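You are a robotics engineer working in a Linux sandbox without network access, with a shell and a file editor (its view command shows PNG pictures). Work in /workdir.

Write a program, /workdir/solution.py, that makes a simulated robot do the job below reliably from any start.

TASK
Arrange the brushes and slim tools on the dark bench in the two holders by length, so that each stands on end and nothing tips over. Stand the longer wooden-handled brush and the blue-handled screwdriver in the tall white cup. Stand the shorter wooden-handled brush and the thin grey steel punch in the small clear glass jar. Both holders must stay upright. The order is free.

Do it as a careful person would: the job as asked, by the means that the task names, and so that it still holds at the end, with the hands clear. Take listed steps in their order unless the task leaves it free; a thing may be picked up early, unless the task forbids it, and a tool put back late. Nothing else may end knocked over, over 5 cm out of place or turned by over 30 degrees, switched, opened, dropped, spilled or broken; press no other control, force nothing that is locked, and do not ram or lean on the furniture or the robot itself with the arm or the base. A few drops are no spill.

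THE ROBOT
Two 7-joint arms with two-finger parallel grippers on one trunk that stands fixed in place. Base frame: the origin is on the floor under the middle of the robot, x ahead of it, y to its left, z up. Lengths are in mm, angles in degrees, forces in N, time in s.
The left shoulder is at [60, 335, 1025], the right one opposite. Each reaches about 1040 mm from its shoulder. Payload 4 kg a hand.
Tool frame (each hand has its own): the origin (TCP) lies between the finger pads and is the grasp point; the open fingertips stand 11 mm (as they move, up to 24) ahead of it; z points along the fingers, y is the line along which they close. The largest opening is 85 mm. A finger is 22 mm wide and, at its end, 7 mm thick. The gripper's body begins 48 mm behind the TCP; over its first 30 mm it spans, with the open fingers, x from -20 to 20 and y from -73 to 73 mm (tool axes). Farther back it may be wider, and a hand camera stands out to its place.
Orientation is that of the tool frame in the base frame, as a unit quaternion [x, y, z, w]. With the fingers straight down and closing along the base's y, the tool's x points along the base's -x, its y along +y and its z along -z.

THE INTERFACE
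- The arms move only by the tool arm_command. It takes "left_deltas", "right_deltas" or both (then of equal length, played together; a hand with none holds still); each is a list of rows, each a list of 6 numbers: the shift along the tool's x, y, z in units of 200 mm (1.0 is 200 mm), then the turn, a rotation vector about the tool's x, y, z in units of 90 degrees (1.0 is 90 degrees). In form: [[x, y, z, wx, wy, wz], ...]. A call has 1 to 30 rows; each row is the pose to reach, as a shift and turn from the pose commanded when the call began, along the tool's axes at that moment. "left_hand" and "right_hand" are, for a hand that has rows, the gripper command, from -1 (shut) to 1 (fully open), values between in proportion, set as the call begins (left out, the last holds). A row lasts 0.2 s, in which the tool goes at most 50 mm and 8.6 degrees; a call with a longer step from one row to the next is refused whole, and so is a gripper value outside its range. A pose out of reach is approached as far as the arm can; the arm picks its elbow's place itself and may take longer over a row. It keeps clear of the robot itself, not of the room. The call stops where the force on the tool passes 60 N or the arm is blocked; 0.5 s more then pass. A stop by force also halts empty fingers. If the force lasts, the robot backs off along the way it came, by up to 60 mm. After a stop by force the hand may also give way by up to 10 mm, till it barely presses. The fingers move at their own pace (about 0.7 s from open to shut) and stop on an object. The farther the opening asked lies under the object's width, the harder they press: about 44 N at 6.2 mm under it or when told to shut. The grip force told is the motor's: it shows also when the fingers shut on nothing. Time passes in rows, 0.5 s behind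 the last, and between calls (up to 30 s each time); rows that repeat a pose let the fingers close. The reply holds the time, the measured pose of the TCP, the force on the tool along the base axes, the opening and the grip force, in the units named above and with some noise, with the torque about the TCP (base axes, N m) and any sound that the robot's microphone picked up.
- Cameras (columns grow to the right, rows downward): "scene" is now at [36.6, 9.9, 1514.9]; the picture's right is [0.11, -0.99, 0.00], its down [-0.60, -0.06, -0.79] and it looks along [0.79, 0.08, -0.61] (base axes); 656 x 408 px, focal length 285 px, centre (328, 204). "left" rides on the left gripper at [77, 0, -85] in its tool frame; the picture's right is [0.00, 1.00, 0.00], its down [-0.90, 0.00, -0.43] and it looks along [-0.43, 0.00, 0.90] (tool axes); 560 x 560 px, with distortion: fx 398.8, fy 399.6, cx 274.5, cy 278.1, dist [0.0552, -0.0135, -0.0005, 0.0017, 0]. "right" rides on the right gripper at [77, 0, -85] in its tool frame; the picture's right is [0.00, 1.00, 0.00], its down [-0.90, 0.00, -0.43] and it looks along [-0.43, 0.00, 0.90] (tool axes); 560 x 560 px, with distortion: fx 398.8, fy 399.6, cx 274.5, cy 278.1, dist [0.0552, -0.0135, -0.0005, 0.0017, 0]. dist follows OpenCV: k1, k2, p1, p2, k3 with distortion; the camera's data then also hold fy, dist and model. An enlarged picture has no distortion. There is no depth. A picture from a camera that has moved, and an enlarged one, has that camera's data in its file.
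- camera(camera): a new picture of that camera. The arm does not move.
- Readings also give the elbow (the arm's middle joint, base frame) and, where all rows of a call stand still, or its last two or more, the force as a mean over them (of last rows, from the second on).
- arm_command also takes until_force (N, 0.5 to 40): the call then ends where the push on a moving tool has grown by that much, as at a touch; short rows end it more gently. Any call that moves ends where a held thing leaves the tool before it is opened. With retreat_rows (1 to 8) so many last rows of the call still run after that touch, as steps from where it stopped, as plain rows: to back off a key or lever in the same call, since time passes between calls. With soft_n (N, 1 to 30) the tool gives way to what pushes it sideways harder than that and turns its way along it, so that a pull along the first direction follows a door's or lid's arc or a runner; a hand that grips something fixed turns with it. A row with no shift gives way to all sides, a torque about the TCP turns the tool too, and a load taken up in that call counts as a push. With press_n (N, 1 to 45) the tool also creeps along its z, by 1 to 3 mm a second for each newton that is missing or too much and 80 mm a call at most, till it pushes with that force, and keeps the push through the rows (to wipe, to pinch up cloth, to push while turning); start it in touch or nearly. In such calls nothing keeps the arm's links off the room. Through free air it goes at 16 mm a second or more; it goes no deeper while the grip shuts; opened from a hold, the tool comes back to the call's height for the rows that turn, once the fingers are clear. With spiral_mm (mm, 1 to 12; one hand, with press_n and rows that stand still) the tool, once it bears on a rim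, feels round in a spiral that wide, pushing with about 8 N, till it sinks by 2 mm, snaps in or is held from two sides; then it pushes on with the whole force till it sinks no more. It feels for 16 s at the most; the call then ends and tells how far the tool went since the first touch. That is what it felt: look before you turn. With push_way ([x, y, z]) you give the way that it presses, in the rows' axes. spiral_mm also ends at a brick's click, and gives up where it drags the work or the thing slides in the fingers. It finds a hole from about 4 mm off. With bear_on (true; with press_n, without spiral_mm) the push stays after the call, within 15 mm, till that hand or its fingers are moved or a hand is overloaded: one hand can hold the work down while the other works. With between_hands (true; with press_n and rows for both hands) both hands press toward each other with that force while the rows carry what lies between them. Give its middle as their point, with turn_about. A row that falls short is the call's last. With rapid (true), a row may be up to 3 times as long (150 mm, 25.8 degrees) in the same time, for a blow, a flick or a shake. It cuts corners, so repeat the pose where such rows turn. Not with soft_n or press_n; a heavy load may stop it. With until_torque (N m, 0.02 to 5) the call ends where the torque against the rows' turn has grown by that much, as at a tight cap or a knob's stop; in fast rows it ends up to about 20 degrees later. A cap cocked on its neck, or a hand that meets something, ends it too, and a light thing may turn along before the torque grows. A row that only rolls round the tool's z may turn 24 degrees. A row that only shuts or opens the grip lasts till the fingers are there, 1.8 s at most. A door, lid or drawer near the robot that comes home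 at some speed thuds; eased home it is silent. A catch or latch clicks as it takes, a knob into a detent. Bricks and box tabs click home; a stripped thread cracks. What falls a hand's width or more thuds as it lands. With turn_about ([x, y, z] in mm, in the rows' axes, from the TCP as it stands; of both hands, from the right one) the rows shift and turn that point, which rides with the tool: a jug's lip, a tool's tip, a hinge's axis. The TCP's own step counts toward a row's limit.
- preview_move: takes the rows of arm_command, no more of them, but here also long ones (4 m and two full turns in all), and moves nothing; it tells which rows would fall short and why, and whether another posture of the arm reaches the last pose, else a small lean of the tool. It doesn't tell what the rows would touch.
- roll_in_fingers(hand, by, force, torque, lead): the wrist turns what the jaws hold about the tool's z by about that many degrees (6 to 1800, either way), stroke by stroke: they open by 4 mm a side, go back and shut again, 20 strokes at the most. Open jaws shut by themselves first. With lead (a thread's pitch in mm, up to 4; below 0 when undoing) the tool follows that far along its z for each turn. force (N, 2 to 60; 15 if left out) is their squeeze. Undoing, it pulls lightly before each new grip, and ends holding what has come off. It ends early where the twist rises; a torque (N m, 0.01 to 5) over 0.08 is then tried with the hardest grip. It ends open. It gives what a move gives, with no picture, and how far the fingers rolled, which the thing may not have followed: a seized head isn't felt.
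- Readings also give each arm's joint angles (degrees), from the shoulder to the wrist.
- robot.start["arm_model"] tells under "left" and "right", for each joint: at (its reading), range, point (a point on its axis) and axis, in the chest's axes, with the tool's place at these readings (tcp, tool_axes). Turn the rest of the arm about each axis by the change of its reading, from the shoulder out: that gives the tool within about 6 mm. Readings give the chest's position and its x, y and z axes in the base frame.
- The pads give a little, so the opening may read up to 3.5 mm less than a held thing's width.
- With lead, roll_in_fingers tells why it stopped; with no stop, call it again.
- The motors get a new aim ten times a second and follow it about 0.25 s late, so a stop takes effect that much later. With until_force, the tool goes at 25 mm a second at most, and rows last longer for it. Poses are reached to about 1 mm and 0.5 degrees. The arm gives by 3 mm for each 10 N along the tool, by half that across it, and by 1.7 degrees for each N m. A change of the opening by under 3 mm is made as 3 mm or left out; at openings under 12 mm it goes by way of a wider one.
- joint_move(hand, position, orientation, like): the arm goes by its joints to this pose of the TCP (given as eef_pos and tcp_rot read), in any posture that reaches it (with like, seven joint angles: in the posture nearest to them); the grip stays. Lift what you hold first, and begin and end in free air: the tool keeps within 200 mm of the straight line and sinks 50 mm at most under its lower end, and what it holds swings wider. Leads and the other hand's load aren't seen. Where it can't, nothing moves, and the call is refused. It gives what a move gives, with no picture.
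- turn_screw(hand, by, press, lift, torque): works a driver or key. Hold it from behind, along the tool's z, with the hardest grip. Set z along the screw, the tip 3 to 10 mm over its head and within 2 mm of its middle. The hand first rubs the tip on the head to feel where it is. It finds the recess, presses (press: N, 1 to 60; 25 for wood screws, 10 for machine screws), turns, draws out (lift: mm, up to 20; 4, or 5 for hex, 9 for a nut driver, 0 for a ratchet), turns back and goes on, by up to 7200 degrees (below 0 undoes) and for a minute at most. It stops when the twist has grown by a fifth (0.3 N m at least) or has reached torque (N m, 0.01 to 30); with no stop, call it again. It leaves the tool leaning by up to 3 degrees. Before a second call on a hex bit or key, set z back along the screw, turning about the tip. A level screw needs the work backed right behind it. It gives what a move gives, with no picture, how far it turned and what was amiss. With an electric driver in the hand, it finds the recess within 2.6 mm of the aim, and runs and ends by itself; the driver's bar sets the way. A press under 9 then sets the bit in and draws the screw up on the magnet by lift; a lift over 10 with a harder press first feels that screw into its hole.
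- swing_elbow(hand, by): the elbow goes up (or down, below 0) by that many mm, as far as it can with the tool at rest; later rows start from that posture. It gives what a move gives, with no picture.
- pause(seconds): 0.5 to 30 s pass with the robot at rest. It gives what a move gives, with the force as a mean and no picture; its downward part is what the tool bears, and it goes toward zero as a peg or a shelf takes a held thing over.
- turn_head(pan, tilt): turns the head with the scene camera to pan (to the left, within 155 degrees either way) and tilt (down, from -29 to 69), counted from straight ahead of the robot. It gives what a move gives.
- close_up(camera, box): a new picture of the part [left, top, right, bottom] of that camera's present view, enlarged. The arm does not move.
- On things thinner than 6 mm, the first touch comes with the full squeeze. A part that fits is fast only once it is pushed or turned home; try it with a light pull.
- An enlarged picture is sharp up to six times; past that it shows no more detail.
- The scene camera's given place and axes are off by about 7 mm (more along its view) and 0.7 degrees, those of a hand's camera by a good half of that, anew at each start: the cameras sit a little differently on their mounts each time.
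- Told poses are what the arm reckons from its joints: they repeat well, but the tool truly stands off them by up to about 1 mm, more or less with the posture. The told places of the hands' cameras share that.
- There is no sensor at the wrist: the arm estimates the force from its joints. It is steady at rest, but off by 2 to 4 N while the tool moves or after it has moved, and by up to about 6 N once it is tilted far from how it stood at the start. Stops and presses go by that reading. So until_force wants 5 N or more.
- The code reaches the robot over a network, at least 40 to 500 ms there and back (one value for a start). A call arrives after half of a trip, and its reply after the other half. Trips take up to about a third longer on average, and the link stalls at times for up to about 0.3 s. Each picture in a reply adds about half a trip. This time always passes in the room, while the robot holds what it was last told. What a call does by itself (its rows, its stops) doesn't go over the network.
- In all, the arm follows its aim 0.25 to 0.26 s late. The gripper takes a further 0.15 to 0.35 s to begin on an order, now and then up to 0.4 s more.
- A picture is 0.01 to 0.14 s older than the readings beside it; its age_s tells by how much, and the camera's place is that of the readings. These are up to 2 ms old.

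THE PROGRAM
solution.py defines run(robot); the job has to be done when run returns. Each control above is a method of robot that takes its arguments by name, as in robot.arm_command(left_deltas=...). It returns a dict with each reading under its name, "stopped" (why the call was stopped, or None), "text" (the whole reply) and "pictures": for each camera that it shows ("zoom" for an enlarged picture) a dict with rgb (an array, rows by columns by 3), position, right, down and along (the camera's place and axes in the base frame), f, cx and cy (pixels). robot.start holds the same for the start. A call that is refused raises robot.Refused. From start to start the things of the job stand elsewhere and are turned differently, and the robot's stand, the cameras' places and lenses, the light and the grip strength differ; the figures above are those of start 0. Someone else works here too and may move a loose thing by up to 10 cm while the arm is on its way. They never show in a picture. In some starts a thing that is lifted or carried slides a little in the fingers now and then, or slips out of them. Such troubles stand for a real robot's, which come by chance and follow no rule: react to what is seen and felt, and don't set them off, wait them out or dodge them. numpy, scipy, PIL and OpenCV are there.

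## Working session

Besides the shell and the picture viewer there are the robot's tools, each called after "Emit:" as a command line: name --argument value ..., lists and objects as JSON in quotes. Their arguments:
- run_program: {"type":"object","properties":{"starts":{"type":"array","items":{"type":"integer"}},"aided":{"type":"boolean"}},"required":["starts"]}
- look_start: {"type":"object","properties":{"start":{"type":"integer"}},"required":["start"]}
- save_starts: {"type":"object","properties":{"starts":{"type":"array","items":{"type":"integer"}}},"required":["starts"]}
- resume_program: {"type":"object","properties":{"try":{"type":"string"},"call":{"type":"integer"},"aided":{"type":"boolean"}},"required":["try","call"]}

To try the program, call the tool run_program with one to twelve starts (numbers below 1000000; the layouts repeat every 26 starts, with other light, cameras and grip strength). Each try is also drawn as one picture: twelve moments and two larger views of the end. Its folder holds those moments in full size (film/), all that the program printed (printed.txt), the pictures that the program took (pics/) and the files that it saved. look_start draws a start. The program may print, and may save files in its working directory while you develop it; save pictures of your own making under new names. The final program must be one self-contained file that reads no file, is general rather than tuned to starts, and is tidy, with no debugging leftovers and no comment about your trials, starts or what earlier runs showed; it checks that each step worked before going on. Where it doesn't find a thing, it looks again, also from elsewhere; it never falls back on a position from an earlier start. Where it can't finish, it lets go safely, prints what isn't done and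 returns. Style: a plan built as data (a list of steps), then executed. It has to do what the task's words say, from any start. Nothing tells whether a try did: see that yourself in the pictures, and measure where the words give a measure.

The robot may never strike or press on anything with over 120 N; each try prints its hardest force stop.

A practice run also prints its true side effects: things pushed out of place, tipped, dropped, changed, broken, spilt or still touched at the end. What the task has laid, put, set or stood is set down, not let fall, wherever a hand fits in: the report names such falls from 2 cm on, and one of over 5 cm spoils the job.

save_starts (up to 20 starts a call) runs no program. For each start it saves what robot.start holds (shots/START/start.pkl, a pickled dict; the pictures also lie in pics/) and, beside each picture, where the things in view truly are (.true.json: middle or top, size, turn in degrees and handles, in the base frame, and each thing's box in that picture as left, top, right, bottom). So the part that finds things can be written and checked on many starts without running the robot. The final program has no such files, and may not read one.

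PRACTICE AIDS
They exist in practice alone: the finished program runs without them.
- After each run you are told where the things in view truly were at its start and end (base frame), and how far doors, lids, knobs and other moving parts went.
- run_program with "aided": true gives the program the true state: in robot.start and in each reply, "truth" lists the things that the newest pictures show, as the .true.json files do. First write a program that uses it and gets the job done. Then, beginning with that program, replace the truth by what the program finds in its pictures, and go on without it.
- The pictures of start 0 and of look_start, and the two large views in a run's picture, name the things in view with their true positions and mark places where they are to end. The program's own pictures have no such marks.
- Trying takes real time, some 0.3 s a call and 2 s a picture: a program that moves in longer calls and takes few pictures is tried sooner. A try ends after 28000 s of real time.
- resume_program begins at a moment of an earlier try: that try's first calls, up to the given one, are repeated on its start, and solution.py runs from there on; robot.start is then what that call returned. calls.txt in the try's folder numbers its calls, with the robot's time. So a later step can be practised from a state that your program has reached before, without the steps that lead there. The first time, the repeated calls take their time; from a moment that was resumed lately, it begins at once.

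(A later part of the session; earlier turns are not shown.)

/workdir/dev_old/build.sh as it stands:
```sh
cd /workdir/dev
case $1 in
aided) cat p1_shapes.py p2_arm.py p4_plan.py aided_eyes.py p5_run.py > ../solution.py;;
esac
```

```bash
cd /workdir/dev; cat p35_eyes.py; cat p6_dev.py; cat build.sh; grep -c Done /tmp/mock2.txt; grep -v "^Done\|^---\|sim " /tmp/mock2.txt | head -30; pgrep -af mock
```

```text
# ---------------------------------------------------------------- seeing

class Bench:
    """The bench top: the evenly coloured patch round the middle of the head camera's picture."""
    CELL, CORNER, CELLS = 8.0, np.array([0.0, -1200.0]), (200, 300)

    def __init__(self, view):
        points = self.CORNER + self.CELL * np.moveaxis(np.indices(self.CELLS), 0, -1)
        pixels = view.project(lifted(points, BENCH))
        colours = view.sample(cv2.medianBlur(view.colours, 3), pixels)
        central = np.all(np.abs(pixels - view.centre) < [60, 25], -1)
        even = np.all(np.abs(colours - np.median(colours[central], 0)) < [0.4, 0.06, 0.09], -1)
        even = cv2.morphologyEx(even.astype(np.uint8), cv2.MORPH_OPEN, np.ones((7, 7)))
        patches = cv2.connectedComponents(cv2.dilate(even, np.ones((17, 17))))[1]
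        patch = (even > 0) & (patches == np.argmax(np.bincount(patches[central], even[central], 1)))
        self.bare = self.CELL * cv2.distanceTransform(patch.astype(np.uint8), cv2.DIST_L2, 3)
        middle, size, angle = cv2.minAreaRect(points[patch].astype(np.float32))
        self.middle, self.half = np.array(middle), np.sort(size) / 2
        self.axes = heading(angle + 90.0 * np.argsort(size))[:, :2]
        self.axes *= np.sign(self.axes[0] @ self.middle)

    def is_likely(self):
        return 200 < self.half[0] < 450

    def inset(self, points):
        """How far points lie within the edges."""
        return (self.half - np.abs((points[..., :2] - self.middle) @ self.axes.T)).min(-1)

    def to_wall(self, points):
        return self.half[0] + 50 - (points[..., :2] - self.middle) @ self.axes[0]

    def is_bare(self, points):
        cells = np.clip((points[..., :2] - self.CORNER) / self.CELL, 0, np.subtract(self.CELLS, 1)).astype(int)
        return self.bare[cells[..., 0], cells[..., 1]] > 40

    def spots(self, step, inset):
        """Points (x, y) in reach of an arm, at most a step apart and this far within the edges."""
        lines = [np.linspace(-half, half, 2 + int(2 * half / step)) for half in self.half - inset]
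        points = self.middle + np.stack(np.meshgrid(*lines), -1).reshape(-1, 2) @ self.axes
        return points[np.min([np.linalg.norm(points - s[:2], axis=1) for s in SHOULDER.values()], 0) < 1050]


class Eyes:
    """Takes pictures and enters what they show into the world."""
    TILE = np.array([240, 150])
    NEEDED = {CUP.name: 0.42, JAR.name: 0.28}  # quality of a match from near; for the other things it is 0.4
    GLIMPSE = 0.28                             # quality from which a holder is taken to have gone elsewhere

    def __init__(self, robot, world, arms):
        self.robot, self.world, self.tool_in_camera, self.mounts = robot, world, {}, {}
        bench = Bench(View(robot.start["pictures"]["scene"]))
        world.bench = bench if bench.is_likely() else None
        for arm in arms:
            picture = robot.start["pictures"][arm.hand]
            self.tool_in_camera[arm.hand] = np.linalg.inv(camera_pose(picture)) @ arm.pose
            self.mounts[arm.hand] = match_mount(View(picture), arm.pose, arm.width)

    def picture(self, camera):
        return self.robot.camera(camera=camera)["pictures"][camera]

    def find_bench(self):
        """Measure the bench top, if need be with the head turned. Gives the picture that shows it."""
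        for pan in (0, 25, -25, 0):
            picture = self.picture("scene")
            bench = Bench(View(picture))
            if bench.is_likely():
                self.world.bench = bench
                return picture
            self.robot.turn_head(pan=pan, tilt=45)
        raise Lost("the bench is not to be seen")

    def survey(self, wanted):
        """Scan enlarged pictures of the whole bench from the head camera."""
        wide, spots = self.find_bench(), self.world.bench.spots(4, 0)
        pixels = View(wide).project(np.vstack([lifted(spots, BENCH), lifted(spots, CUP.top)]))
        last = np.array(wide["rgb"].shape[1::-1]) - self.TILE
        low, high = (np.clip(corner, 0, last).astype(int) for corner in (pixels.min(0), pixels.max(0) - self.TILE))
        corners = itertools.product(*(np.unique([*range(a, b, size), b]) for a, b, size in zip(low, high, self.TILE)))
        tiles = [self.robot.close_up(camera="scene", box=np.r_[corner, corner + self.TILE].tolist())["pictures"]["zoom"]
                 for corner in corners]
        return self.scan(View(mosaic(tiles)), spots, wanted, anywhere=True)

    def through(self, arm, follow=True):
        """A view from a hand with its fingers and load hidden; with follow, the load's place is measured first."""
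        picture = self.picture(arm.hand)
        tool = camera_pose(picture) @ self.tool_in_camera[arm.hand]
        if self.mounts[arm.hand][0] < 0.5 and arm.width > FULL_OPENING - 5:
            again = match_mount(View(picture), tool, arm.width)
            self.mounts[arm.hand] = max(self.mounts[arm.hand], again, key=lambda fit: fit[0])
        view = View(picture, tool[:3, :3] @ self.mounts[arm.hand][1])
        hide_fingers(view, tool, arm.width)
        if arm.load and follow:
            quality, grip = match_held(view, tool, arm.load)
            if quality < 0.35:
                raise Trouble(f"the {arm.load.rod.name} does not sit in the fingers as it should")
            arm.load = replace(arm.load, grip=grip)
        if arm.load:
            view.hide_thing(arm.load.rod, tool @ arm.load.grip, 2.5)
        return view

    def look(self, arm, wanted, anywhere=False):
        """Scan a picture from a hand. Tells whether the wanted thing is in it."""
        view, spots = self.through(arm), self.world.bench.spots(2, -30)
        rays = lifted(spots, BENCH) - view.origin
        distance = np.linalg.norm(rays, axis=1)
        spots = spots[(distance < 750) & (rays @ view.axes[2] > 0.7 * distance)]
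        return self.scan(view, spots, wanted, anywhere, arm.load and arm.load.rod)

    def scan(self, view, spots, wanted, anywhere, held=None):
        """Match one thing after the other, each near its last place, and hide it from the matches that follow."""
        world, found = self.world, False
        for name, thing in THINGS.items():
            if thing is held or (name in world.inside and thing is not wanted):
                continue
            last, area = world.places.get(name), spots
            if last is not None and not (anywhere and thing is wanted):
                area = spots[np.linalg.norm(spots - last[:2, 3], axis=1) < 170]
            if name in HOLDERS:
                quality, T = match_holder(view, thing, area)
            else:
                quality, T = match_lying(view, thing, area, last)
            sharp = T is not None and np.linalg.norm(T[:3, 3] - view.origin) < 560
            in_view = 0 if T is None else view.sees(apply(T, thing.corners)).mean()
            sure = quality > self.NEEDED.get(name, 0.4) * (1 if sharp else 0.75) + 0.15 * (1 - in_view)
            if sure and (thing is wanted or last is None or (sharp and in_view > 0.85)):
                world.put(name, T, SHARP if sharp else VAGUE)
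                found |= thing is wanted
                if sharp and thing is wanted and name in HOLDERS:
                    self.see_contents(copy(view), thing)
            elif name in HOLDERS and sharp and quality > self.GLIMPSE and (last is None or apart(T, last) > VAGUE):
                world.put(name, T, VAGUE)
            elif not sure:
                T = None if thing is wanted else last
            if T is not None:
                view.hide_thing(thing, T, 2)
                for rod in world.contents(name):
                    view.hide_thing(RODS[rod], world.places[rod], world.doubt[rod] + 3)
        return found

    def see_contents(self, view, holder):
        """Measure how the things stand in a holder, unless that is known."""
        world, T = self.world, self.world.places[holder.name]
        if holder is CUP:
            view.hide(view.covered(apply(T, holder.corners)) - view.covered(apply(T, holder.rim)))
        for name in world.contents(holder.name):
            if not world.is_sharp(name):
                quality, standing_pose = match_standing(view, RODS[name], holder, T[:3, 3])
                if quality > 0.3:
                    world.places[name], world.doubt[name] = standing_pose, SHARP
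            if world.is_sharp(name):
                view.hide_thing(RODS[name], world.places[name], 1)

    def may_be_there(self, view, holder):
        """False if enough of the holder's place is in view and its outline is not."""
        spots = grid(self.world.places[holder.name][:3, 3], 4, 1)
        points, directions, weights = holder_outline(view, holder, spots)
        matches = [view.match(0, points + rise * UP, directions, weights, 0.08) for rise in np.linspace(-2.4, 2.4, 7)]
        return np.average(view.sees(points), weights=weights) < 0.1 or np.max(matches) > 0.17


# ================================================================ DEV ONLY
import pickle, time, traceback, builtins
NAMES = {'paste brush': 'short brush', 'brass brush': 'long brush', 'pin punch': 'punch', 'screwdriver': 'screwdriver', 'catch jar': 'jar', 'condensate cup': 'cup'}
LOG, REPLIES, TRUTH, STATE = [], [], {}, {'n': 0, 't': 0, 'pic': ''}
def log(text): LOG.append(text)
def print(*a):
    log('!!! ' + ' '.join(map(str, a))); builtins.print(f"[{STATE['n']} t{STATE['t']:.0f}]", *a)
def packed(reply):
    r = dict(reply)
    r['pictures'] = {k: dict(p, rgb=cv2.imencode('.png', p['rgb'])[1]) for k, p in reply.get('pictures', {}).items()}
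    return r
class Proxy:
    def __init__(self, robot):
        self.robot, self.Refused, self.start = robot, robot.Refused, robot.start
        REPLIES.append(('start', {}, packed(robot.start))); self.note(robot.start)
    def note(self, reply):
        if 'truth' in reply and reply.get('pictures'):
            TRUTH.clear(); TRUTH.update({NAMES[t['name']]: t for t in reply['truth'] if t['name'] in NAMES})
    def __getattr__(self, control):
        def call(**k):
            STATE['n'] += 1
            try:
                reply = getattr(self.robot, control)(**k)
            except self.Refused as e:
                REPLIES.append((control, k, str(e))); log(f"{STATE['n']} {control} REFUSED {e}"); raise
            REPLIES.append((control, k, packed(reply))); self.note(reply)
            STATE['t'] = reply.get('t', STATE['t'])
            h = k.get('hand') or ('left' if 'left_deltas' in k else 'right' if 'right_deltas' in k else None)
            if h:
                extra = [l for l in reply['text'].split('\n') if l and not l.startswith(('t:', 'left_', 'right_', 'chest', 'head', 'left joints', 'right joints'))]
                dq = f" dq{np.abs(np.array(k['like']) - reply[h + '_joint angles']).max():.0f}" if 'like' in k else f" rows{len(k[h + '_deltas'])}" if h + '_deltas' in k else ''
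                log(f"{STATE['n']} t{reply['t']} {control[:5]} {h[0]} {np.array(reply[h + '_eef_pos']).tolist()} q{np.round(reply[h + '_joint angles']).astype(int).tolist()}{dq} w{reply[h + '_width']} F{np.array(reply[h + '_wrist_force']).tolist()} {extra or ''}")
            else:
                log(f"{STATE['n']} --- {control} {k}")
            return reply
        return call
def off(name, T):
    t = TRUTH.get(name)
    if T is None: return 'none'
    s = f"{T[:3, 3].round(1).tolist()}"
    if name in RODS: s += f" yaw{bearing(T[:3, 0]):.0f} el{np.degrees(np.arcsin(np.clip(T[2, 0], -1, 1))):.0f} up{T[2, 2]:.1f}"
    if t:
        d = T[:3, 3] - t['centre']
        s += f" ERR{d[:2 if name in HOLDERS else 3].round(1).tolist()}" + (f" dyaw{wrapped(bearing(T[:3, 0]) - t['yaw']):.1f} tilt{t['tilt']}" if name in RODS else '')
    return s
def wrap(owner, name, after):
    f = owner[name] if isinstance(owner, dict) else getattr(owner, name)
    def g(*a, **k):
        t0 = time.process_time(); r = f(*a, **k); after(r, time.process_time() - t0, *a, **k); return r
    owner.__setitem__(name, g) if isinstance(owner, dict) else setattr(owner, name, g)
G = globals()
wrap(G, 'match_holder', lambda r, dt, v, h, s: r[0] > .15 and log(f"      {h.name} q{r[0]:.2f} {off(h.name, r[1])} {dt:.1f}s"))
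wrap(G, 'match_lying', lambda r, dt, v, h, *a: r[0] > .15 and log(f"      {h.name} q{r[0]:.2f} {off(h.name, r[1])} {dt:.1f}s"))
wrap(G, 'match_standing', lambda r, dt, v, h, *a: log(f"      standing {h.name} q{r[0]:.2f} {off(h.name, r[1])} {dt:.1f}s"))
wrap(G, 'match_held', lambda r, dt, v, tool, load: log(f"      held {load.rod.name} q{r[0]:.2f} {off(load.rod.name, tool @ r[1])} foot moved {(replace(load, grip=r[1]).foot_point() - load.foot_point()).round(1).tolist()} {dt:.1f}s"))
wrap(G, 'match_mount', lambda r, dt, *a: log(f"      mount q{r[0]:.2f} {r[1].round(1)}"))
wrap(G, 'plan_insertion', lambda r, dt, hand, load, holder, world, near=None, thorough=True: thorough and log(f"      insertion {r and (round(r.cost, 2), round(r.slack, 1))} {dt:.1f}s"))
wrap(Eyes, 'may_be_there', lambda r, dt, *a: log(f"      may_be_there {r}"))
for _name in 'withdraw survey locate confirm fetch insert lay take search'.split():
    def _w(_name=_name, f=getattr(Job, _name)):
        def g(self, *a):
            log(f"== {_name} " + ' '.join(getattr(x, 'name', None) or f"{getattr(x, 'style', x)} cost {getattr(x, 'cost', 0):.1f}" for x in a)); return f(self, *a)
        setattr(Job, _name, g)
    _w()
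_run = run
def run(robot):
    t0 = time.process_time()
    try:
        _run(Proxy(robot))
    except Exception:
        log(traceback.format_exc()); builtins.print(traceback.format_exc())
    builtins.print('cpu', round(time.process_time() - t0), 'calls', STATE['n'], 'sim', STATE['t'])
    open('trace.txt', 'w').write('\n'.join(LOG) + '\n')
    pickle.dump(REPLIES, open('replies.pkl', 'wb'))
cd /workdir/dev
P="p1_shapes.py p2_arm.py p4_plan.py p3_vision.py p35_eyes.py p5_run.py"
cat $P > /tmp/m.py; cat $P p6_dev.py > /tmp/md.py
case $1 in
dev) cp /tmp/md.py ../solution.py;;
final) cp /tmp/m.py ../solution.py;;
esac
106
fetch 'punch' 'jar': no grip on the punch serves to stand it in the jar
fetch 'punch' 'jar': no grip on the punch serves to stand it in the jar
fetch 'punch' 'jar': no grip on the punch serves to stand it in the jar
fetch 'punch' 'jar': no grip on the punch serves to stand it in the jar
fetch 'punch' 'jar': no grip on the punch serves to stand it in the jar
fetch 'punch' 'jar': no grip on the punch serves to stand it in the jar
fetch 'punch' 'jar': no grip on the punch serves to stand it in the jar
fetch 'punch' 'jar': no grip on the punch serves to stand it in the jar
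Not done: the punch was not seen to stand in the jar
fetch 'long brush' 'cup': no grip on the long brush serves to stand it in the cup
fetch 'long brush' 'cup': no grip on the long brush serves to stand it in the cup
fetch 'long brush' 'cup': no grip on the long brush serves to stand it in the cup
fetch 'long brush' 'cup': no grip on the long brush serves to stand it in the cup
fetch 'long brush' 'cup': no grip on the long brush serves to stand it in the cup
fetch 'long brush' 'cup': no grip on the long brush serves to stand it in the cup
fetch 'long brush' 'cup': no grip on the long brush serves to stand it in the cup
fetch 'long brush' 'cup': no grip on the long brush serves to stand it in the cup
Not done: the long brush was not seen to stand in the cup
```

```bash
cd /workdir/dev; cat p3_vision.py
```

```text
# ---------------------------------------------------------------- matching shapes to pictures

OPPONENTS = np.array([[1 / 3, 1, 0], [1 / 3, -1, 1], [1 / 3, 0, -1]], np.float32)  # brightness, red, yellow
TINTS = {"wood": lambda light, warmth: 0.6 * light + 3.0 * warmth,
         "blue": lambda light, warmth: -1.2 * warmth,
         "dark": lambda light, warmth: -2.2 * light - 2.8 * np.abs(warmth)}


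def camera_pose(picture):
    return pose(np.column_stack([picture[name] for name in ("right", "down", "along")]), picture["position"])


class View:
    """A picture with its camera, and maps of its edges and colours."""

    def __init__(self, picture, shift=0.0):
        self.origin, self.axes = picture["position"] + np.asarray(shift), camera_pose(picture)[:3, :3].T
        self.focal = np.array([picture["f"], picture.get("fy", picture["f"])])
        self.centre = np.array([picture["cx"], picture["cy"]]) - 0.5
        self.dist = picture.get("dist", np.zeros(5))
        self.colours = cv2.GaussianBlur(np.log(picture["rgb"].astype(np.float32) + 10) @ OPPONENTS, (0, 0), 1.0)
        self.open = np.ones(self.colours.shape[:2], np.float32)
        dy, dx = np.gradient(self.colours, axis=(0, 1))
        grain = np.median(dx ** 2 + dy ** 2, axis=(0, 1)) + 1e-6
        xx, yy, xy = ((a * b / grain).sum(-1) for a, b in ((dx, dx), (dy, dy), (dx, dy)))
        self.edges = np.dstack([yy - xx, -2 * xy]) / (cv2.dilate(xx + yy, np.ones((5, 5))) + 20)[..., None]
        self.blurred = {}

    def project(self, points):
        p = ((points - self.origin) @ self.axes.T).astype(np.float32)
        x, y = (np.clip(p[..., i] / np.maximum(p[..., 2], 1), -2, 2) for i in (0, 1))
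        if self.dist.any():
            k1, k2, p1, p2, _ = self.dist.tolist()
            r2 = np.minimum(x * x + y * y, 1.5)
            scale = 1 + r2 * (k1 + k2 * r2) + 2 * p1 * y + 2 * p2 * x
            x, y = x * scale + p2 * r2, y * scale + p1 * r2
        return np.stack([x, y], -1) * self.focal.astype(np.float32) + self.centre.astype(np.float32)

    def scale(self, point):
        """Pixels for each mm at a point."""
        return self.focal[0] / max((point - self.origin) @ self.axes[2], 50)

    def covered(self, points, margin=1):
        """A map that is 1 within the hull of these points."""
        mask = np.zeros_like(self.open)
        if np.any((points - self.origin) @ self.axes[2] > 10):
            hull = cv2.convexHull(self.project(points).round().astype(np.int32))
            cv2.polylines(cv2.fillConvexPoly(mask, hull, 1), [hull], True, 1, 2 * margin)
        return mask

    def hide(self, mask):
        self.open, self.blurred = self.open * (mask < 0.5), {}

    def hide_thing(self, thing, T, margin):
        """Hide a holder or a rod at this pose, and so many mm round it."""
        for piece in thing.parts if thing.name in RODS else [thing]:
            self.hide(self.covered(apply(T, piece.corners), 1 + int(margin * self.scale(T[:3, 3]))))

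    def sample(self, image, pixels):
        flat = pixels.reshape(-1, 2)
        padded = np.pad(flat, ((0, 1024 - len(flat) % 1024), (0, 0))).reshape(-1, 1024, 2)
        values = cv2.remap(image, padded, None, cv2.INTER_LINEAR).reshape((-1,) + image.shape[2:])
        return values[:len(flat)].reshape(pixels.shape[:-1] + image.shape[2:])

    def sees(self, points):
        return self.sample(self.open, self.project(points)) > 0.5

    def tint(self, rod, near):
        """From 0 to 1: where stripes of a thing's width, at the distance of this point, stand out in its colour."""
        width = rod.width * self.scale(near)
        stripes = TINTS[rod.colour](self.colours[..., 0], self.colours[..., 1] + self.colours[..., 2])
        for operation, size in ((cv2.MORPH_TOPHAT, 1.7 * width + 4), (cv2.MORPH_CLOSE, 0.8 * width * (rod is PUNCH))):
            stripes = cv2.morphologyEx(stripes, operation, np.ones((int(size) | 1,) * 2))
        if rod is SHORT_BRUSH:  # a gaudy yellow handle is not wood
            stripes *= cv2.erode(np.uint8(self.colours[..., 2] < 0.95), np.ones((int(30 * self.scale(near)) | 1,) * 2))
        return cv2.GaussianBlur(np.clip(1.4 * stripes - 0.4, 0, 1), (0, 0), width / 9) * self.open

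    def plain(self, points, reach):
        """A map that is 0 within reach of all that is brighter or more colourful than the bench at these points."""
        reach *= self.scale(points.mean(0))
        excess = self.colours - np.median(self.sample(self.colours, self.project(points)), 0)
        plain = (excess[..., 0] < 0.5) & (np.linalg.norm(excess[..., 1:], axis=-1) < 0.35)
        return cv2.erode(plain.astype(np.float32), np.ones((2 * int(reach) + 1,) * 2))

    def match(self, blur, points, directions, weights=1.0, least=0.55):
        """From 0 to 1: how well the picture's edges follow outlines, given as points with their directions."""
        if blur not in self.blurred:
            maps = np.dstack([self.edges * self.open[..., None], self.open])
            self.blurred[blur] = cv2.GaussianBlur(maps, (0, 0), blur) if blur else maps
        pixels = self.project(points)
        x, y = np.moveaxis(unit(self.project(points + directions) - pixels), -1, 0)
        a, b, seen = np.moveaxis(self.sample(self.blurred[blur], pixels), -1, 0)
        weights = np.broadcast_to(weights, seen.shape)
        along = np.sum(weights * (a * (x * x - y * y) + b * 2 * x * y), -1)
        return along / np.maximum(np.sum(weights * seen, -1), least * weights.sum(-1))


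def climb(score, start, spread, blurs, count=96):
    """Improve parameters by sampling ever closer round the best ones, on ever sharper edges."""
    chance = np.random.default_rng(0)
    best, scatter = np.array(start, float), np.diag(np.square(spread, dtype=float))
    for blur in blurs:
        steps = chance.standard_normal((count // 2, len(best))) @ np.linalg.cholesky(scatter).T
        steps = np.vstack([steps, -steps])
        steps = steps[np.argsort(-score(best + steps, blur))[:count // 8]]
        best, scatter = best + steps.mean(0), 0.25 * scatter + 0.75 * steps.T @ steps / len(steps)
    return best


ROUGH, FINE = (3, 3, 3, 1.5, 1.5, 1.5), (1.5, 1.5, 1.5, 0, 0, 0, 0, 0, 0, 0)


def grid(centre, reach, step):
    """Points of a square grid within a circle."""
    line = np.arange(-(reach // step), reach // step + 1) * step
    points = np.stack(np.meshgrid(line, line), -1).reshape(-1, 2)
    return centre[:2] + points[np.linalg.norm(points, axis=1) <= reach]


def distinct(guesses, scores, spread, count):
    """The best guesses that differ from each other by more than the spread."""
    guesses, picked = guesses[np.argsort(-scores)[:4000]], []
    while len(guesses) and len(picked) < count:
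        picked.append(guesses[0])
        guesses = guesses[np.any(np.abs(guesses - guesses[0]) > spread, axis=1)]
    return picked


def outline(view, rod, T):
    """Points and directions, in the thing's frame, of the outlines of its pieces where they are to be seen."""
    eye, samples = apply(np.linalg.inv(T), view.origin[None])[0], []
    for part in rod.parts:
        pixels = view.project(apply(T, part.corners))
        hull = cv2.convexHull(pixels, returnPoints=False)[:, 0]
        lines = np.array([[*(a + share * (b - a)), *unit(b - a)] for i, j in zip(hull, np.roll(hull, 1))
                          for a, b in [part.corners[[i, j]]]
                          for share in np.linspace(0, 1, 1 + int(1.3 * np.linalg.norm(pixels[i] - pixels[j]) ** 0.5))[1:-1]]
                         ).reshape(-1, 6)
        for other in rod.parts:
            if other is not part:
                lines = lines[~other.hides(eye, lines[:, :3], 0.4 if other.colour == part.colour else -0.4)]
        samples.append(lines)
    return np.hsplit(np.vstack(samples), 2)


def refine(view, rod, place, start, spread, blurs, doubt=np.inf):
    """Fit a thing's outline to the edges; place turns numbers into poses. Gives the match and the numbers."""
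    points, directions = outline(view, rod, place(start))
    if not len(points):
        return 0.0, start

    def score(numbers, blur):
        T = place(numbers)
        match = view.match(blur, apply(T, points), directions @ np.swapaxes(T[..., :3, :3], -1, -2))
        return match - 0.03 * np.log1p(np.sum((numbers / doubt) ** 2, -1)) / (1 + blur)

    best = climb(score, start, spread, blurs)
    return score(best, 0), best


def search(view, rod, tint, place, guesses, spread, tries, variants, hints=()):
    """Pick guesses by colour, then fit them and the hints to the edges. Gives the best one's quality and pose."""
    def painted(numbers):
        pixels = view.project(apply(place(numbers), rod.stations))
        return view.sample(tint, pixels) @ rod.paint / np.maximum(view.sample(view.open, pixels) @ rod.paint.clip(0), 0.55)

    def quality(match, numbers, handicap):
        return match * np.clip(0.3 + painted(numbers), 0.3, 1) - handicap, numbers, handicap

    scores = np.concatenate([painted(some) for some in np.array_split(guesses, 1 + len(guesses) // 20000)])
    picked = np.unique([guess for apartness, count in ((2.5, tries), (6, tries), (20, 3))
                        for guess in distinct(guesses, scores, apartness * spread, count)], axis=0)
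    fits = [quality(*refine(view, rod, place, numbers, spread, ROUGH), handicap)
            for guess in [*picked, *hints] for numbers, handicap in variants(guess)]
    for count, share, blurs in ((10, 0.8, ROUGH), (5, 0.5, FINE)):
        fits = [quality(*refine(view, rod, place, numbers, spread * share, blurs), handicap)
                for _, numbers, handicap in sorted(fits, key=lambda fit: -fit[0])[:count]]
    best = max(fits, key=lambda fit: fit[0])
    return best[0], place(best[1])


def match_lying(view, rod, spots, last):
    """The best pose of a thing that lies with a point of its body over one of the spots; last is its former pose."""
    anchor = rod.stations[rod.paint > 0][np.sum(rod.paint > 0) // 2]
    points = lifted(spots, rod.lying([0, 0, 0, 0])[2, 3] + anchor[2])
    points = points[view.sees(points)]
    if not len(points):
        return 0.0, None
    tint = view.tint(rod, points.mean(0)) * (view.plain(points, 8) if rod is PUNCH else 1)
    strength = view.sample(tint, view.project(points))
    points = points[np.argsort(-strength)[:min(1200, np.sum(strength > 0.15))]]
    if not len(points):
        return 0.0, None
    yaws = np.tile(np.arange(0, 180, 5.0), len(points))
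    middles = np.repeat(points, 36, axis=0) - anchor[0] * heading(yaws)
    guesses = np.column_stack([middles[:, :2], yaws, 0 * yaws])
    hints, pointing = ([], UP) if last is None else ([np.array([*last[:2, 3], bearing(last[:3, 0]), 0])], last[:3, 0])

    def variants(numbers):
        flipped = numbers + [*(2 * anchor[0] * heading(numbers[2])[:2]), 180, 0]
        return [(n + [0, 0, 0, roll], 0.04 * (roll > 0) + 0.06 * (heading(n[2]) @ pointing < 0))
                for n in (numbers, flipped) for roll in rod.rolls]

    return search(view, rod, tint, rod.lying, guesses, np.array([4, 4, 3, 1e-3]), 16 // len(rod.rolls), variants, hints)


def match_standing(view, rod, holder, centre):
    """The best pose of a thing that stands in a holder, from where its axis meets the floor and the rim's level."""
    def place(numbers):
        foot, up = centre + lifted(numbers[..., :2]), unit(lifted(numbers[..., 2:4] - numbers[..., :2], holder.height))
        R = axes(up, heading(numbers[..., 4])) @ turn(ACROSS, 90 * np.sign(numbers[..., 5]))
        return rod.resting(R, foot + up * rod.length / 2 - R[..., 2] * rod.stations[0, 2], BENCH + holder.floor)

    def variants(numbers):
        spins = range(0, 360, 45) if len(rod.rolls) > 1 else (0, 30)
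        return [(np.array([*numbers[:4], spin, foot]), 0) for spin in spins for foot in rod.feet]

    feet, rims = (grid(np.zeros(2), holder.bore - 3, holder.bore / count) for count in (4.5, 8))
    guesses = np.array([[*foot, *rim, 0, 1] for foot in feet for rim in rims])
    spread = np.array([3, 3, 2, 2, 15, 1e-3])
    tint = view.tint(rod, centre + UP * rod.length / 2)
    return search(view, rod, tint, place, guesses, spread, 4 if len(rod.rolls) > 1 else 14, variants)


def holder_outline(view, holder, spots):
    """Points, directions and weights on the rim, floor, base and sides of a holder that stands on each spot."""
    base = lifted(spots, BENCH)
    away = view.origin - base
    facing, distance = bearing(away)[..., None], np.linalg.norm(away[..., :2], axis=-1, keepdims=True)
    side, aslant = np.degrees(np.arccos(np.minimum(holder.radius / distance, 1))), distance > 1.4 * holder.radius
    circle, shares = facing + np.arange(0, 360, 12.0), np.linspace(0.1, 0.9, 10)
    curves = [(circle, holder.radius, holder.height, 1), (circle + 6, holder.bore, holder.height, 1),
              (circle, holder.bore, holder.floor, holder is JAR),
              (facing + side * (2 * shares - 1), holder.radius, 0, aslant)]
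    points = [base[..., None, :] + radius * heading(angles) + UP * height for angles, radius, height, _ in curves]
    directions = [heading(curve[0] + 90) for curve in curves]
    weights = [np.ones_like(curve[0]) * curve[3] for curve in curves]
    for angle in (facing + side, facing - side):
        points.append(base[..., None, :] + holder.radius * heading(angle) + np.outer(shares, UP * holder.height))
        directions.append(np.zeros_like(points[-1]) + UP)
        weights.append(weights[3])
    return np.concatenate(points, -2), np.concatenate(directions, -2), np.concatenate(weights, -1)


def match_holder(view, holder, spots):
    """The best pose of a holder that stands upright on one of the spots."""
    def score(numbers, blur):
        return view.match(blur, *holder_outline(view, holder, numbers))

    if not len(spots):
        return 0.0, None
    scores = np.concatenate([score(some, 1.5) for some in np.array_split(spots, 1 + len(spots) // 5000)])
    fits = [climb(score, spot, [1.5, 1.5], FINE, 32) for spot in distinct(spots, scores, 6, 5)]
    best = max(fits, key=lambda spot: score(spot, 0))
    return score(best, 0), pose(None, [*best, BENCH])


def match_mount(view, tool, opening):
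    """How far the hand's camera truly sits from its told place, in the tool frame, going by the pads' edges."""
    edges = [((11, 7.3, -5), (11, 7.3, -36.5)), ((11, 2.1, -5), (11, 2.1, -36.5)), ((11, 2.1, -36.5), (11, 7.3, -36.5)),
             ((-9.9, 0, -5), (-9.9, 0, -36.5)), ((-6, 0, 0), (6, 0, 0)), ((10.3, 1, -1), (10.3, 6, -1))]
    points = np.vstack([np.linspace(a, b, 9)[1:-1] for a, b in edges]) + [0, opening / 2, fingertip(opening)]
    directions = np.repeat([unit(np.subtract(b, a)) for a, b in edges], 7, axis=0)
    points, directions = (np.vstack([v, v * [1, -1, 1]]) for v in (points, directions))

    def score(shifts, blur):
        return view.match(blur, apply(tool, points - shifts[..., None, :]), directions @ tool[:3, :3].T)

    guesses = np.array(list(itertools.product(np.arange(-10.5, 11, 1.5), repeat=3)))
    best = climb(score, guesses[np.argmax(score(guesses, 3))], [1.2] * 3, FINE)
    return score(best, 0), best


def hide_fingers(view, tool, opening):
    tip, y = fingertip(opening), opening / 2
    finger = np.array([(11, y, tip), (-11, y, tip), (11, y + 14, tip), (-11, y, tip - 40), (19, y + 3, -45),
                       (19, y + 60, -25), (19, y + 40, -70), (-19, y, -70)])
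    for side in (1, -1):
        view.hide(view.covered(apply(tool, finger * [1, side, 1]), 4))


def match_held(view, tool, load):
    """The pose in the tool frame of a thing that may have slid between the pads since it was last seen."""
    normal = np.cross(load.grip[:3, 0], ACROSS)

    def place(numbers):
        return tool @ pose(turn(ACROSS, numbers[..., 3]) @ turn(normal, numbers[..., 4]), numbers[..., :3]) @ load.grip

    def best_of(starts, share, blurs):
        spread, doubt = share * np.array([1.5, 0.5, 1.5, 2, 0.4]), np.array([1.5, 1.5, 1.5, 2.5, 1.5])
        return max((refine(view, load.rod, place, start, spread, blurs, doubt) for start in starts), key=lambda fit: fit[0])

    numbers = best_of(np.outer([0, -7, 7, -16, 16, -28, 28, -42, 42], [0, 0, 0, 1.0, 0]), 1, ROUGH + FINE)[1]
    lengthwise = turn(ACROSS, numbers[3]) @ load.grip[:3, 0]
    match, numbers = best_of(numbers + np.outer([0, -6, 6, -13, 13], [*lengthwise, 0, 0]), 0.6, FINE)
    return match, np.linalg.inv(tool) @ place(numbers)


def mosaic(tiles):
    """One picture out of equally enlarged parts of the same view."""
    corners = -np.array([(tile["cx"], tile["cy"]) for tile in tiles])
    offsets, (height, width, _) = (corners - corners.min(0)).round().astype(int), tiles[0]["rgb"].shape
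    rgb = np.zeros((offsets[:, 1].max() + height, offsets[:, 0].max() + width, 3), np.uint8)
    for tile, (x, y) in zip(tiles, offsets):
        rgb[y:y + height, x:x + width] = tile["rgb"]
    return dict(tiles[0], rgb=rgb, cx=-corners[:, 0].min(), cy=-corners[:, 1].min())
```

```bash
cd /workdir/dev; grep -B10 "^Not done" /tmp/mock2.txt | grep "^---\|^Not"; cat mock.py; cat mock2.py
```

```text
--- 213 layout 2 punch -> [988. 293.] yaw -136 gap 22
Not done: the punch was not seen to stand in the jar
--- 273 layout 6 long brush -> [ 909. -280.] yaw 83 gap 7
Not done: the long brush was not seen to stand in the cup
"""Kinematic mock of robot and eyes: tests planner + job logic offline."""
import sys,json,time,pickle,io,contextlib; sys.path.insert(0,'/tmp')
import m
from m import *
NAMES={'paste brush':'short brush','brass brush':'long brush','pin punch':'punch','screwdriver':'screwdriver','catch jar':'jar','condensate cup':'cup'}
def truth_of(s):
    P={}
    for c in ['scene','left','right']:
        for t in json.load(open(f'/workdir/shots/{s}/pics/000_{c}.true.json'))['things']:
            n=NAMES[t['name']]
            P[n]=pose(None,[*t['centre'][:2],BENCH]) if n in HOLDERS else RODS[n].lying([*t['centre'][:2],t['yaw'],0])
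    return P
class Robot:
    class Refused(Exception): pass
    def __init__(s,start,P):
        s.start=start; s.P=P; s.q={h:np.array(start[h+'_joint angles'],float) for h in HANDS}; s.w={h:85. for h in HANDS}; s.t=0; s.job=None; s.held={}; s.worst=(99,'')
        s.aim={h:forward(h,s.q[h])[0] for h in HANDS}
    def reply(s,stopped=None):
        r={'stopped':stopped}
        for h in HANDS:
            T=s.aim[h]; r[h+'_eef_pos']=T[:3,3]; r[h+'_tcp_rot']=Rotation.from_matrix(T[:3,:3]).as_quat(); r[h+'_joint angles']=s.q[h]; r[h+'_width']=s.w[h]
        return r
    def ik(s,h,T,like):
        q,st,e,w=postures(h,T); d=np.where(np.isfinite(st)&(World().room(*link_beads(h,e,w))>0),np.abs(q-like).sum(-1),np.inf)
        return q[np.argmin(d)] if np.isfinite(d.min()) else None
    def joint_move(s,hand,position,orientation,like):
        s.aim[hand]=pose(Rotation.from_quat(orientation).as_matrix(),position); s.t+=1.5+np.abs(np.array(like)-s.q[hand]).max()/25; s.q[hand]=np.array(like); return s.reply()
    def arm_command(s,until_force=None,**k):
        h='left' if 'left_deltas' in k else 'right'; arm=s.job.arms[h]; T0=s.aim[h]; s.t+=1+.2*len(k[h+'_deltas'])
        if h+'_hand' in k:
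            s.w[h]=(k[h+'_hand']+1)*42.5
            if s.w[h]==0: s.w[h]=s.pending.width; s.held[h]=s.pending; del s.P[s.pending.rod.name]
            elif h in s.held:
                L=s.held.pop(h); s.P[L.rod.name]=s.job.world.places[L.rod.name]
        for r in k[h+'_deltas']:
            T=T0@pose(Rotation.from_rotvec(np.array(r[3:])*90,degrees=True).as_matrix(),np.array(r[:3])*200)
            q=s.ik(h,T,s.q[h])
            if q is None or np.abs(q-s.q[h]).max()>60: print('   MOCK unreachable',h,T[:3,3].round(),None if q is None else (q-s.q[h]).round()); return s.reply()
            s.aim[h],s.q[h]=T,q
            if until_force:
                if arm.load:
                    X=apply(T@arm.load.grip,arm.load.rod.corners); low=X[:,2].min()-(4.3 if np.ptp(X[:,2])>60 else 0)
                else: b=finger_beads(s.w[h]); low=(apply(T,b[:,:3])[:,2]-b[:,3]).min()
                if low<BENCH-.5: return s.reply('touch')
        return s.reply()
class MockEyes:
    def __init__(s,robot,world,arms): s.r,s.world=robot,world; world.bench=robot.bench; s.rng=np.random.default_rng(0)
    def survey(s,wanted):
        for n,T in s.r.P.items():
            if n not in s.world.places or THINGS[n] is wanted: s.world.put(n,shifted(T,lifted(s.rng.normal(0,7,2))),VAGUE)
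        return True
    def through(s,arm,follow=True): s.r.t+=1
    def may_be_there(s,v,h): return True
    def look(s,arm,wanted,anywhere=False):
        C=np.linalg.inv(arm.pose@CAMERA_IN_TOOL); found=False; s.r.t+=4
        for n,T in s.r.P.items():
            if n in s.world.inside: continue
            p=apply(C@T,THINGS[n].corners); vis=(np.abs(p[:,:2]).max(1)<.68*p[:,2]).mean()
            if (vis>.85 and np.linalg.norm(p.mean(0))<560) or (THINGS[n] is wanted and vis>.4):
                s.world.put(n,T,SHARP)
                if THINGS[n] is wanted:
                    found=True
                    for c in s.world.contents(n): s.world.doubt[c]=SHARP
        return found
m.Eyes=MockEyes
def go(start,P,bench):
    r=Robot(start,dict(P)); r.bench=bench; job=r.job=Job(r); ev=[]; t0=time.time()
    g0=Arm.grasp
    def grasp(a,load): r.pending=load; g0(a,load)
    for a in job.arms.values(): a.grasp=lambda l,a=a: grasp(a,l)
    tk=job.take
    def take(g): ev.append(f"{g.load.rod.name[:5]}:{g.style.hand[0]}{g.style.foot:+d}/{g.style.tilt}/{g.style.skew:.0f}{'' if g.style.hold is None else 'M%d'%g.style.hold} c{g.cost:.1f}"); tk(g)
    job.take=take
    wi=job.way_in
    def way_in(a,h):
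        w=wi(a,h); job.slack=w.slack; return w
    job.way_in=way_in
    ins=job.insert
    def insert(rod,h): ins(rod,h); ev[-1]+=f' s{job.slack:.0f}'
    job.insert=insert
    job.execute(); job.report(); print('   ',' | '.join(ev),f'sim {r.t:.0f}s cpu {time.time()-t0:.0f}s',flush=True)
def random_layout(bench,rng):
    """Things anywhere on the left 950 mm of the bench."""
    ax=bench.axes[1]*np.sign(bench.axes[1][1]); corner=bench.middle+ax*bench.half[1]
    while True:
        w=World()
        for n,(a,b) in {'cup':(250,800),'jar':(80,620),'long brush':(450,1000),'screwdriver':(220,820),'short brush':(100,480),'punch':(70,330)}.items():
            for _ in range(200):
                xy=corner-ax*rng.uniform(a,b)+bench.axes[0]*rng.uniform(-250,230 if n in HOLDERS or n=='long brush' else 130)
                T=pose(None,[*xy,BENCH]) if n in HOLDERS else RODS[n].lying([*xy,rng.uniform(0,360),0])
                pts=apply(T,THINGS[n].corners if n in HOLDERS else RODS[n].skin)
                if bench.inset(pts).min()>15 and w.clearance(pts,0)>30 and min(np.linalg.norm(xy-s[:2]) for s in SHOULDER.values())<940 and not any(np.linalg.norm(xy-w.places[h][:2,3])<70 for h in HOLDERS if h in w.places): w.places[n]=T; break
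        if len(w.places)==6: return w.places
if __name__=='__main__':
    for a in map(int,sys.argv[1:]):
        s=a%13; start=pickle.load(open(f'/workdir/shots/{s}/start.pkl','rb')); bench=Bench(View(start['pictures']['scene']))
        P=truth_of(s)
        if a>=13 or len(P)<6:
            R=random_layout(bench,np.random.default_rng(a))
            if a<13: print('incomplete truth',set(R)-set(P))
            P=R if a>=13 else {**R,**P}
        # the start picture has the arms and other things in it: rebuild the bare map
        pts=bench.CORNER+bench.CELL*np.moveaxis(np.indices(bench.CELLS),0,-1); bench.bare=np.minimum(bench.inset(pts),World(P).clearance(lifted(pts,BENCH+10)[...,None,:],0))
        print('---',a); go(start,P,bench)
"""Real layouts with one thing moved by 50-100 mm (even N) or one rod dropped between its place and its holder (odd N)."""
import sys; sys.path.insert(0,'/workdir/dev')
from mock import *
import glob,re,os
FULL={0:dict(jar=(962,172,0)),8:dict(jar=(754,-92,0))}
def layout(s):
    P=truth_of(s)
    f=sorted(glob.glob(f'/workdir/runs/*_start{s}/replies.pkl'))
    if len(P)<6 and f:
        for c,k,r in pickle.load(open(f[-1],'rb')):
            if not isinstance(r,str):
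                for t in r.get('truth',[]):
                    n=NAMES.get(t['name'])
                    if n and n not in P: P[n]=pose(None,[*t['centre'][:2],BENCH]) if n in HOLDERS else RODS[n].lying([*t['centre'][:2],t['yaw'],0])
    assert len(P)==6
    return P
def case(a,count=13):
    s=(a//2)%count; start=pickle.load(open(f'/workdir/shots/{s}/start.pkl','rb')); bench=Bench(View(start['pictures']['scene']))
    P=layout(s); rng=np.random.default_rng(a)
    while True:
        n=rng.choice(list(THINGS if a%2==0 else RODS)); T=P[n]
        if a%2==0: N=shifted(T,rng.uniform(50,100)*heading(rng.uniform(0,360)))
        else:
            h=next(h for r,h in TASKS if r.name==n); xy=T[:2,3]+rng.uniform(0,1)*(P[h.name][:2,3]-T[:2,3])+rng.normal(0,50,2)
            N=RODS[n].lying([*xy,rng.uniform(0,360),rng.choice(RODS[n].rolls)])
        pts=apply(N,THINGS[n].corners if n in HOLDERS else RODS[n].skin); w=World(P).without(n)
        if bench.inset(pts).min()>5 and w.clearance(pts,0)>(15 if a%2==0 else 3) and not any(np.linalg.norm(N[:2,3]-w.places[h][:2,3])<(72 if n in HOLDERS else HOLDERS[h].radius) for h in HOLDERS if h in w.places): break
    P[n]=N; note=f'layout {s} {n} -> {N[:2,3].round()} yaw {bearing(N[:3,0]):.0f} gap {w.clearance(pts,0):.0f}'
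    pts=bench.CORNER+bench.CELL*np.moveaxis(np.indices(bench.CELLS),0,-1); bench.bare=np.minimum(bench.inset(pts),World(P).clearance(lifted(pts,BENCH+10)[...,None,:],0))
    return start,P,bench,note
if __name__=='__main__':
    for a in map(int,sys.argv[1:]):
        start,P,bench,note=case(a); print('---',a,note); go(start,P,bench)
```

```bash
cd /workdir; sed -n '/^18[0-9] /,/^20[0-5] /p' runs/019_start63/trace.txt | cut -c1-220 | head -70
```

```text
180 t419.2 arm_c l [651.9, -12.9, 1018.6] q[18, 46, -3, 48, -23, 76, 71] rows3 w46.4 F[0.7, 0.8, -1.3] 
181 t420.7 arm_c l [651.6, -14.5, 928.5] q[17, 49, -4, 58, -24, 63, 76] rows5 w46.4 F[1.1, -0.3, -0.9] 
182 --- camera {'camera': 'left'}
      screwdriver q0.73 [655.8, -92.3, 872.1] yaw-87 el0 up1.0 ERR[-0.2, -0.3, 0.1] dyaw-0.8 tilt0 1.2s
183 t424.6 arm_c l [650.8, -14.6, 894.5] q[18, 51, -4, 61, -26, 60, 79] rows8 w46.4 F[0.5, 0.1, -0.8] 
184 t426.2 arm_c l [651.1, -14.7, 889.3] q[18, 52, -4, 61, -26, 59, 79] rows5 w46.4 F[0.4, 0.2, -1.2] 
185 t427.9 arm_c l [651.2, -14.6, 889.4] q[18, 52, -4, 61, -26, 59, 79] rows3 w28.0 F[0.1, 0.2, -1.0] 
186 t429.7 arm_c l [651.3, -14.6, 928.6] q[18, 49, -3, 58, -25, 64, 76] rows6 w28.0 F[-0.5, 0.8, -2.4] 
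187 t431.2 arm_c l [651.3, -15.0, 1018.7] q[18, 47, -3, 47, -23, 76, 70] rows5 w28.0 F[-0.4, -0.3, -2.9] 
188 --- camera {'camera': 'left'}
      held screwdriver q0.80 [655.8, -92.6, 1001.8] yaw-87 el-1 up1.0 ERR[-0.2, -0.6, 0.8] dyaw0.1 tilt0 foot moved [0.3, 0.7, 0.6] 0.6s
== insert screwdriver cup
      insertion (np.float64(1.27), np.float64(9.0)) 0.1s
189 t435.9 joint l [117.7, -179.2, 1074.2] q[41, 40, -37, 68, -23, 86, 18] dq1 w24.8 F[3.7, 0.2, -1.5] ['the right upper arm leant on something, up to 7 N']
190 t437.6 joint l [335.4, -140.5, 1208.4] q[30, 23, -19, 60, -25, 84, 14] dq1 w24.4 F[0.1, 0.7, -4.1] 
191 t439.9 joint l [459.3, 27.5, 1411.5] q[18, 5, -2, 52, -29, 82, 10] dq2 w24.4 F[-0.2, 1.2, -2.7] 
192 t442.3 joint l [600.1, -70.1, 1293.4] q[26, 23, 5, 54, -36, 65, 19] dq2 w24.4 F[-0.4, -0.4, -3.2] 
193 t443.9 joint l [697.5, -153.3, 1112.6] q[34, 41, 12, 54, -44, 48, 29] dq1 w24.4 F[0.6, -0.3, -1.7] 
194 --- camera {'camera': 'left'}
      held screwdriver q0.35 [755.7, -200.6, 1133.5] yaw-33 el33 up0.8 ERR[3.7, -6.6, -9.5] dyaw-3.7 tilt64 foot moved [13.4, -1.6, -33.6] 0.6s
!!! insert 'screwdriver' 'cup': the screwdriver does not sit in the fingers as it should
== withdraw 
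== insert screwdriver cup
      insertion (np.float64(1.03), np.float64(9.0)) 0.1s
195 --- camera {'camera': 'left'}
      held screwdriver q0.35 [756.1, -200.5, 1133.8] yaw-33 el33 up0.8 ERR[3.1, -6.5, -10.2] dyaw-3.8 tilt64 foot moved [13.3, -1.5, -33.2] 0.6s
!!! insert 'screwdriver' 'cup': the screwdriver does not sit in the fingers as it should
== withdraw 
== insert screwdriver cup
      insertion (np.float64(1.03), np.float64(9.0)) 0.1s
196 --- camera {'camera': 'left'}
      held screwdriver q0.35 [756.0, -200.3, 1134.4] yaw-33 el33 up0.8 ERR[3.0, -6.3, -9.6] dyaw-3.6 tilt64 foot moved [13.6, -1.6, -34.1] 0.7s
!!! insert 'screwdriver' 'cup': the screwdriver does not sit in the fingers as it should
== withdraw 
== lay screwdriver
197 t448.9 joint l [696.0, -145.6, 1204.8] q[32, 41, 15, 37, -40, 62, 18] dq3 w24.4 F[-0.7, -0.7, -3.0] 
198 t451.4 joint l [273.1, -358.3, 1123.7] q[54, 47, -3, 40, -44, 79, 7] dq3 w24.4 F[0.0, 0.9, -3.8] 
199 t454.5 joint l [642.4, -183.4, 958.3] q[37, 52, -1, 46, -12, 56, 27] dq1 w24.0 F[-0.5, 0.2, -2.5] 
200 t457.3 arm_c l [641.9, -183.1, 908.3] q[36, 54, -2, 52, -12, 49, 28] rows11 w24.0 F[-0.2, 0.2, -2.3] 
```

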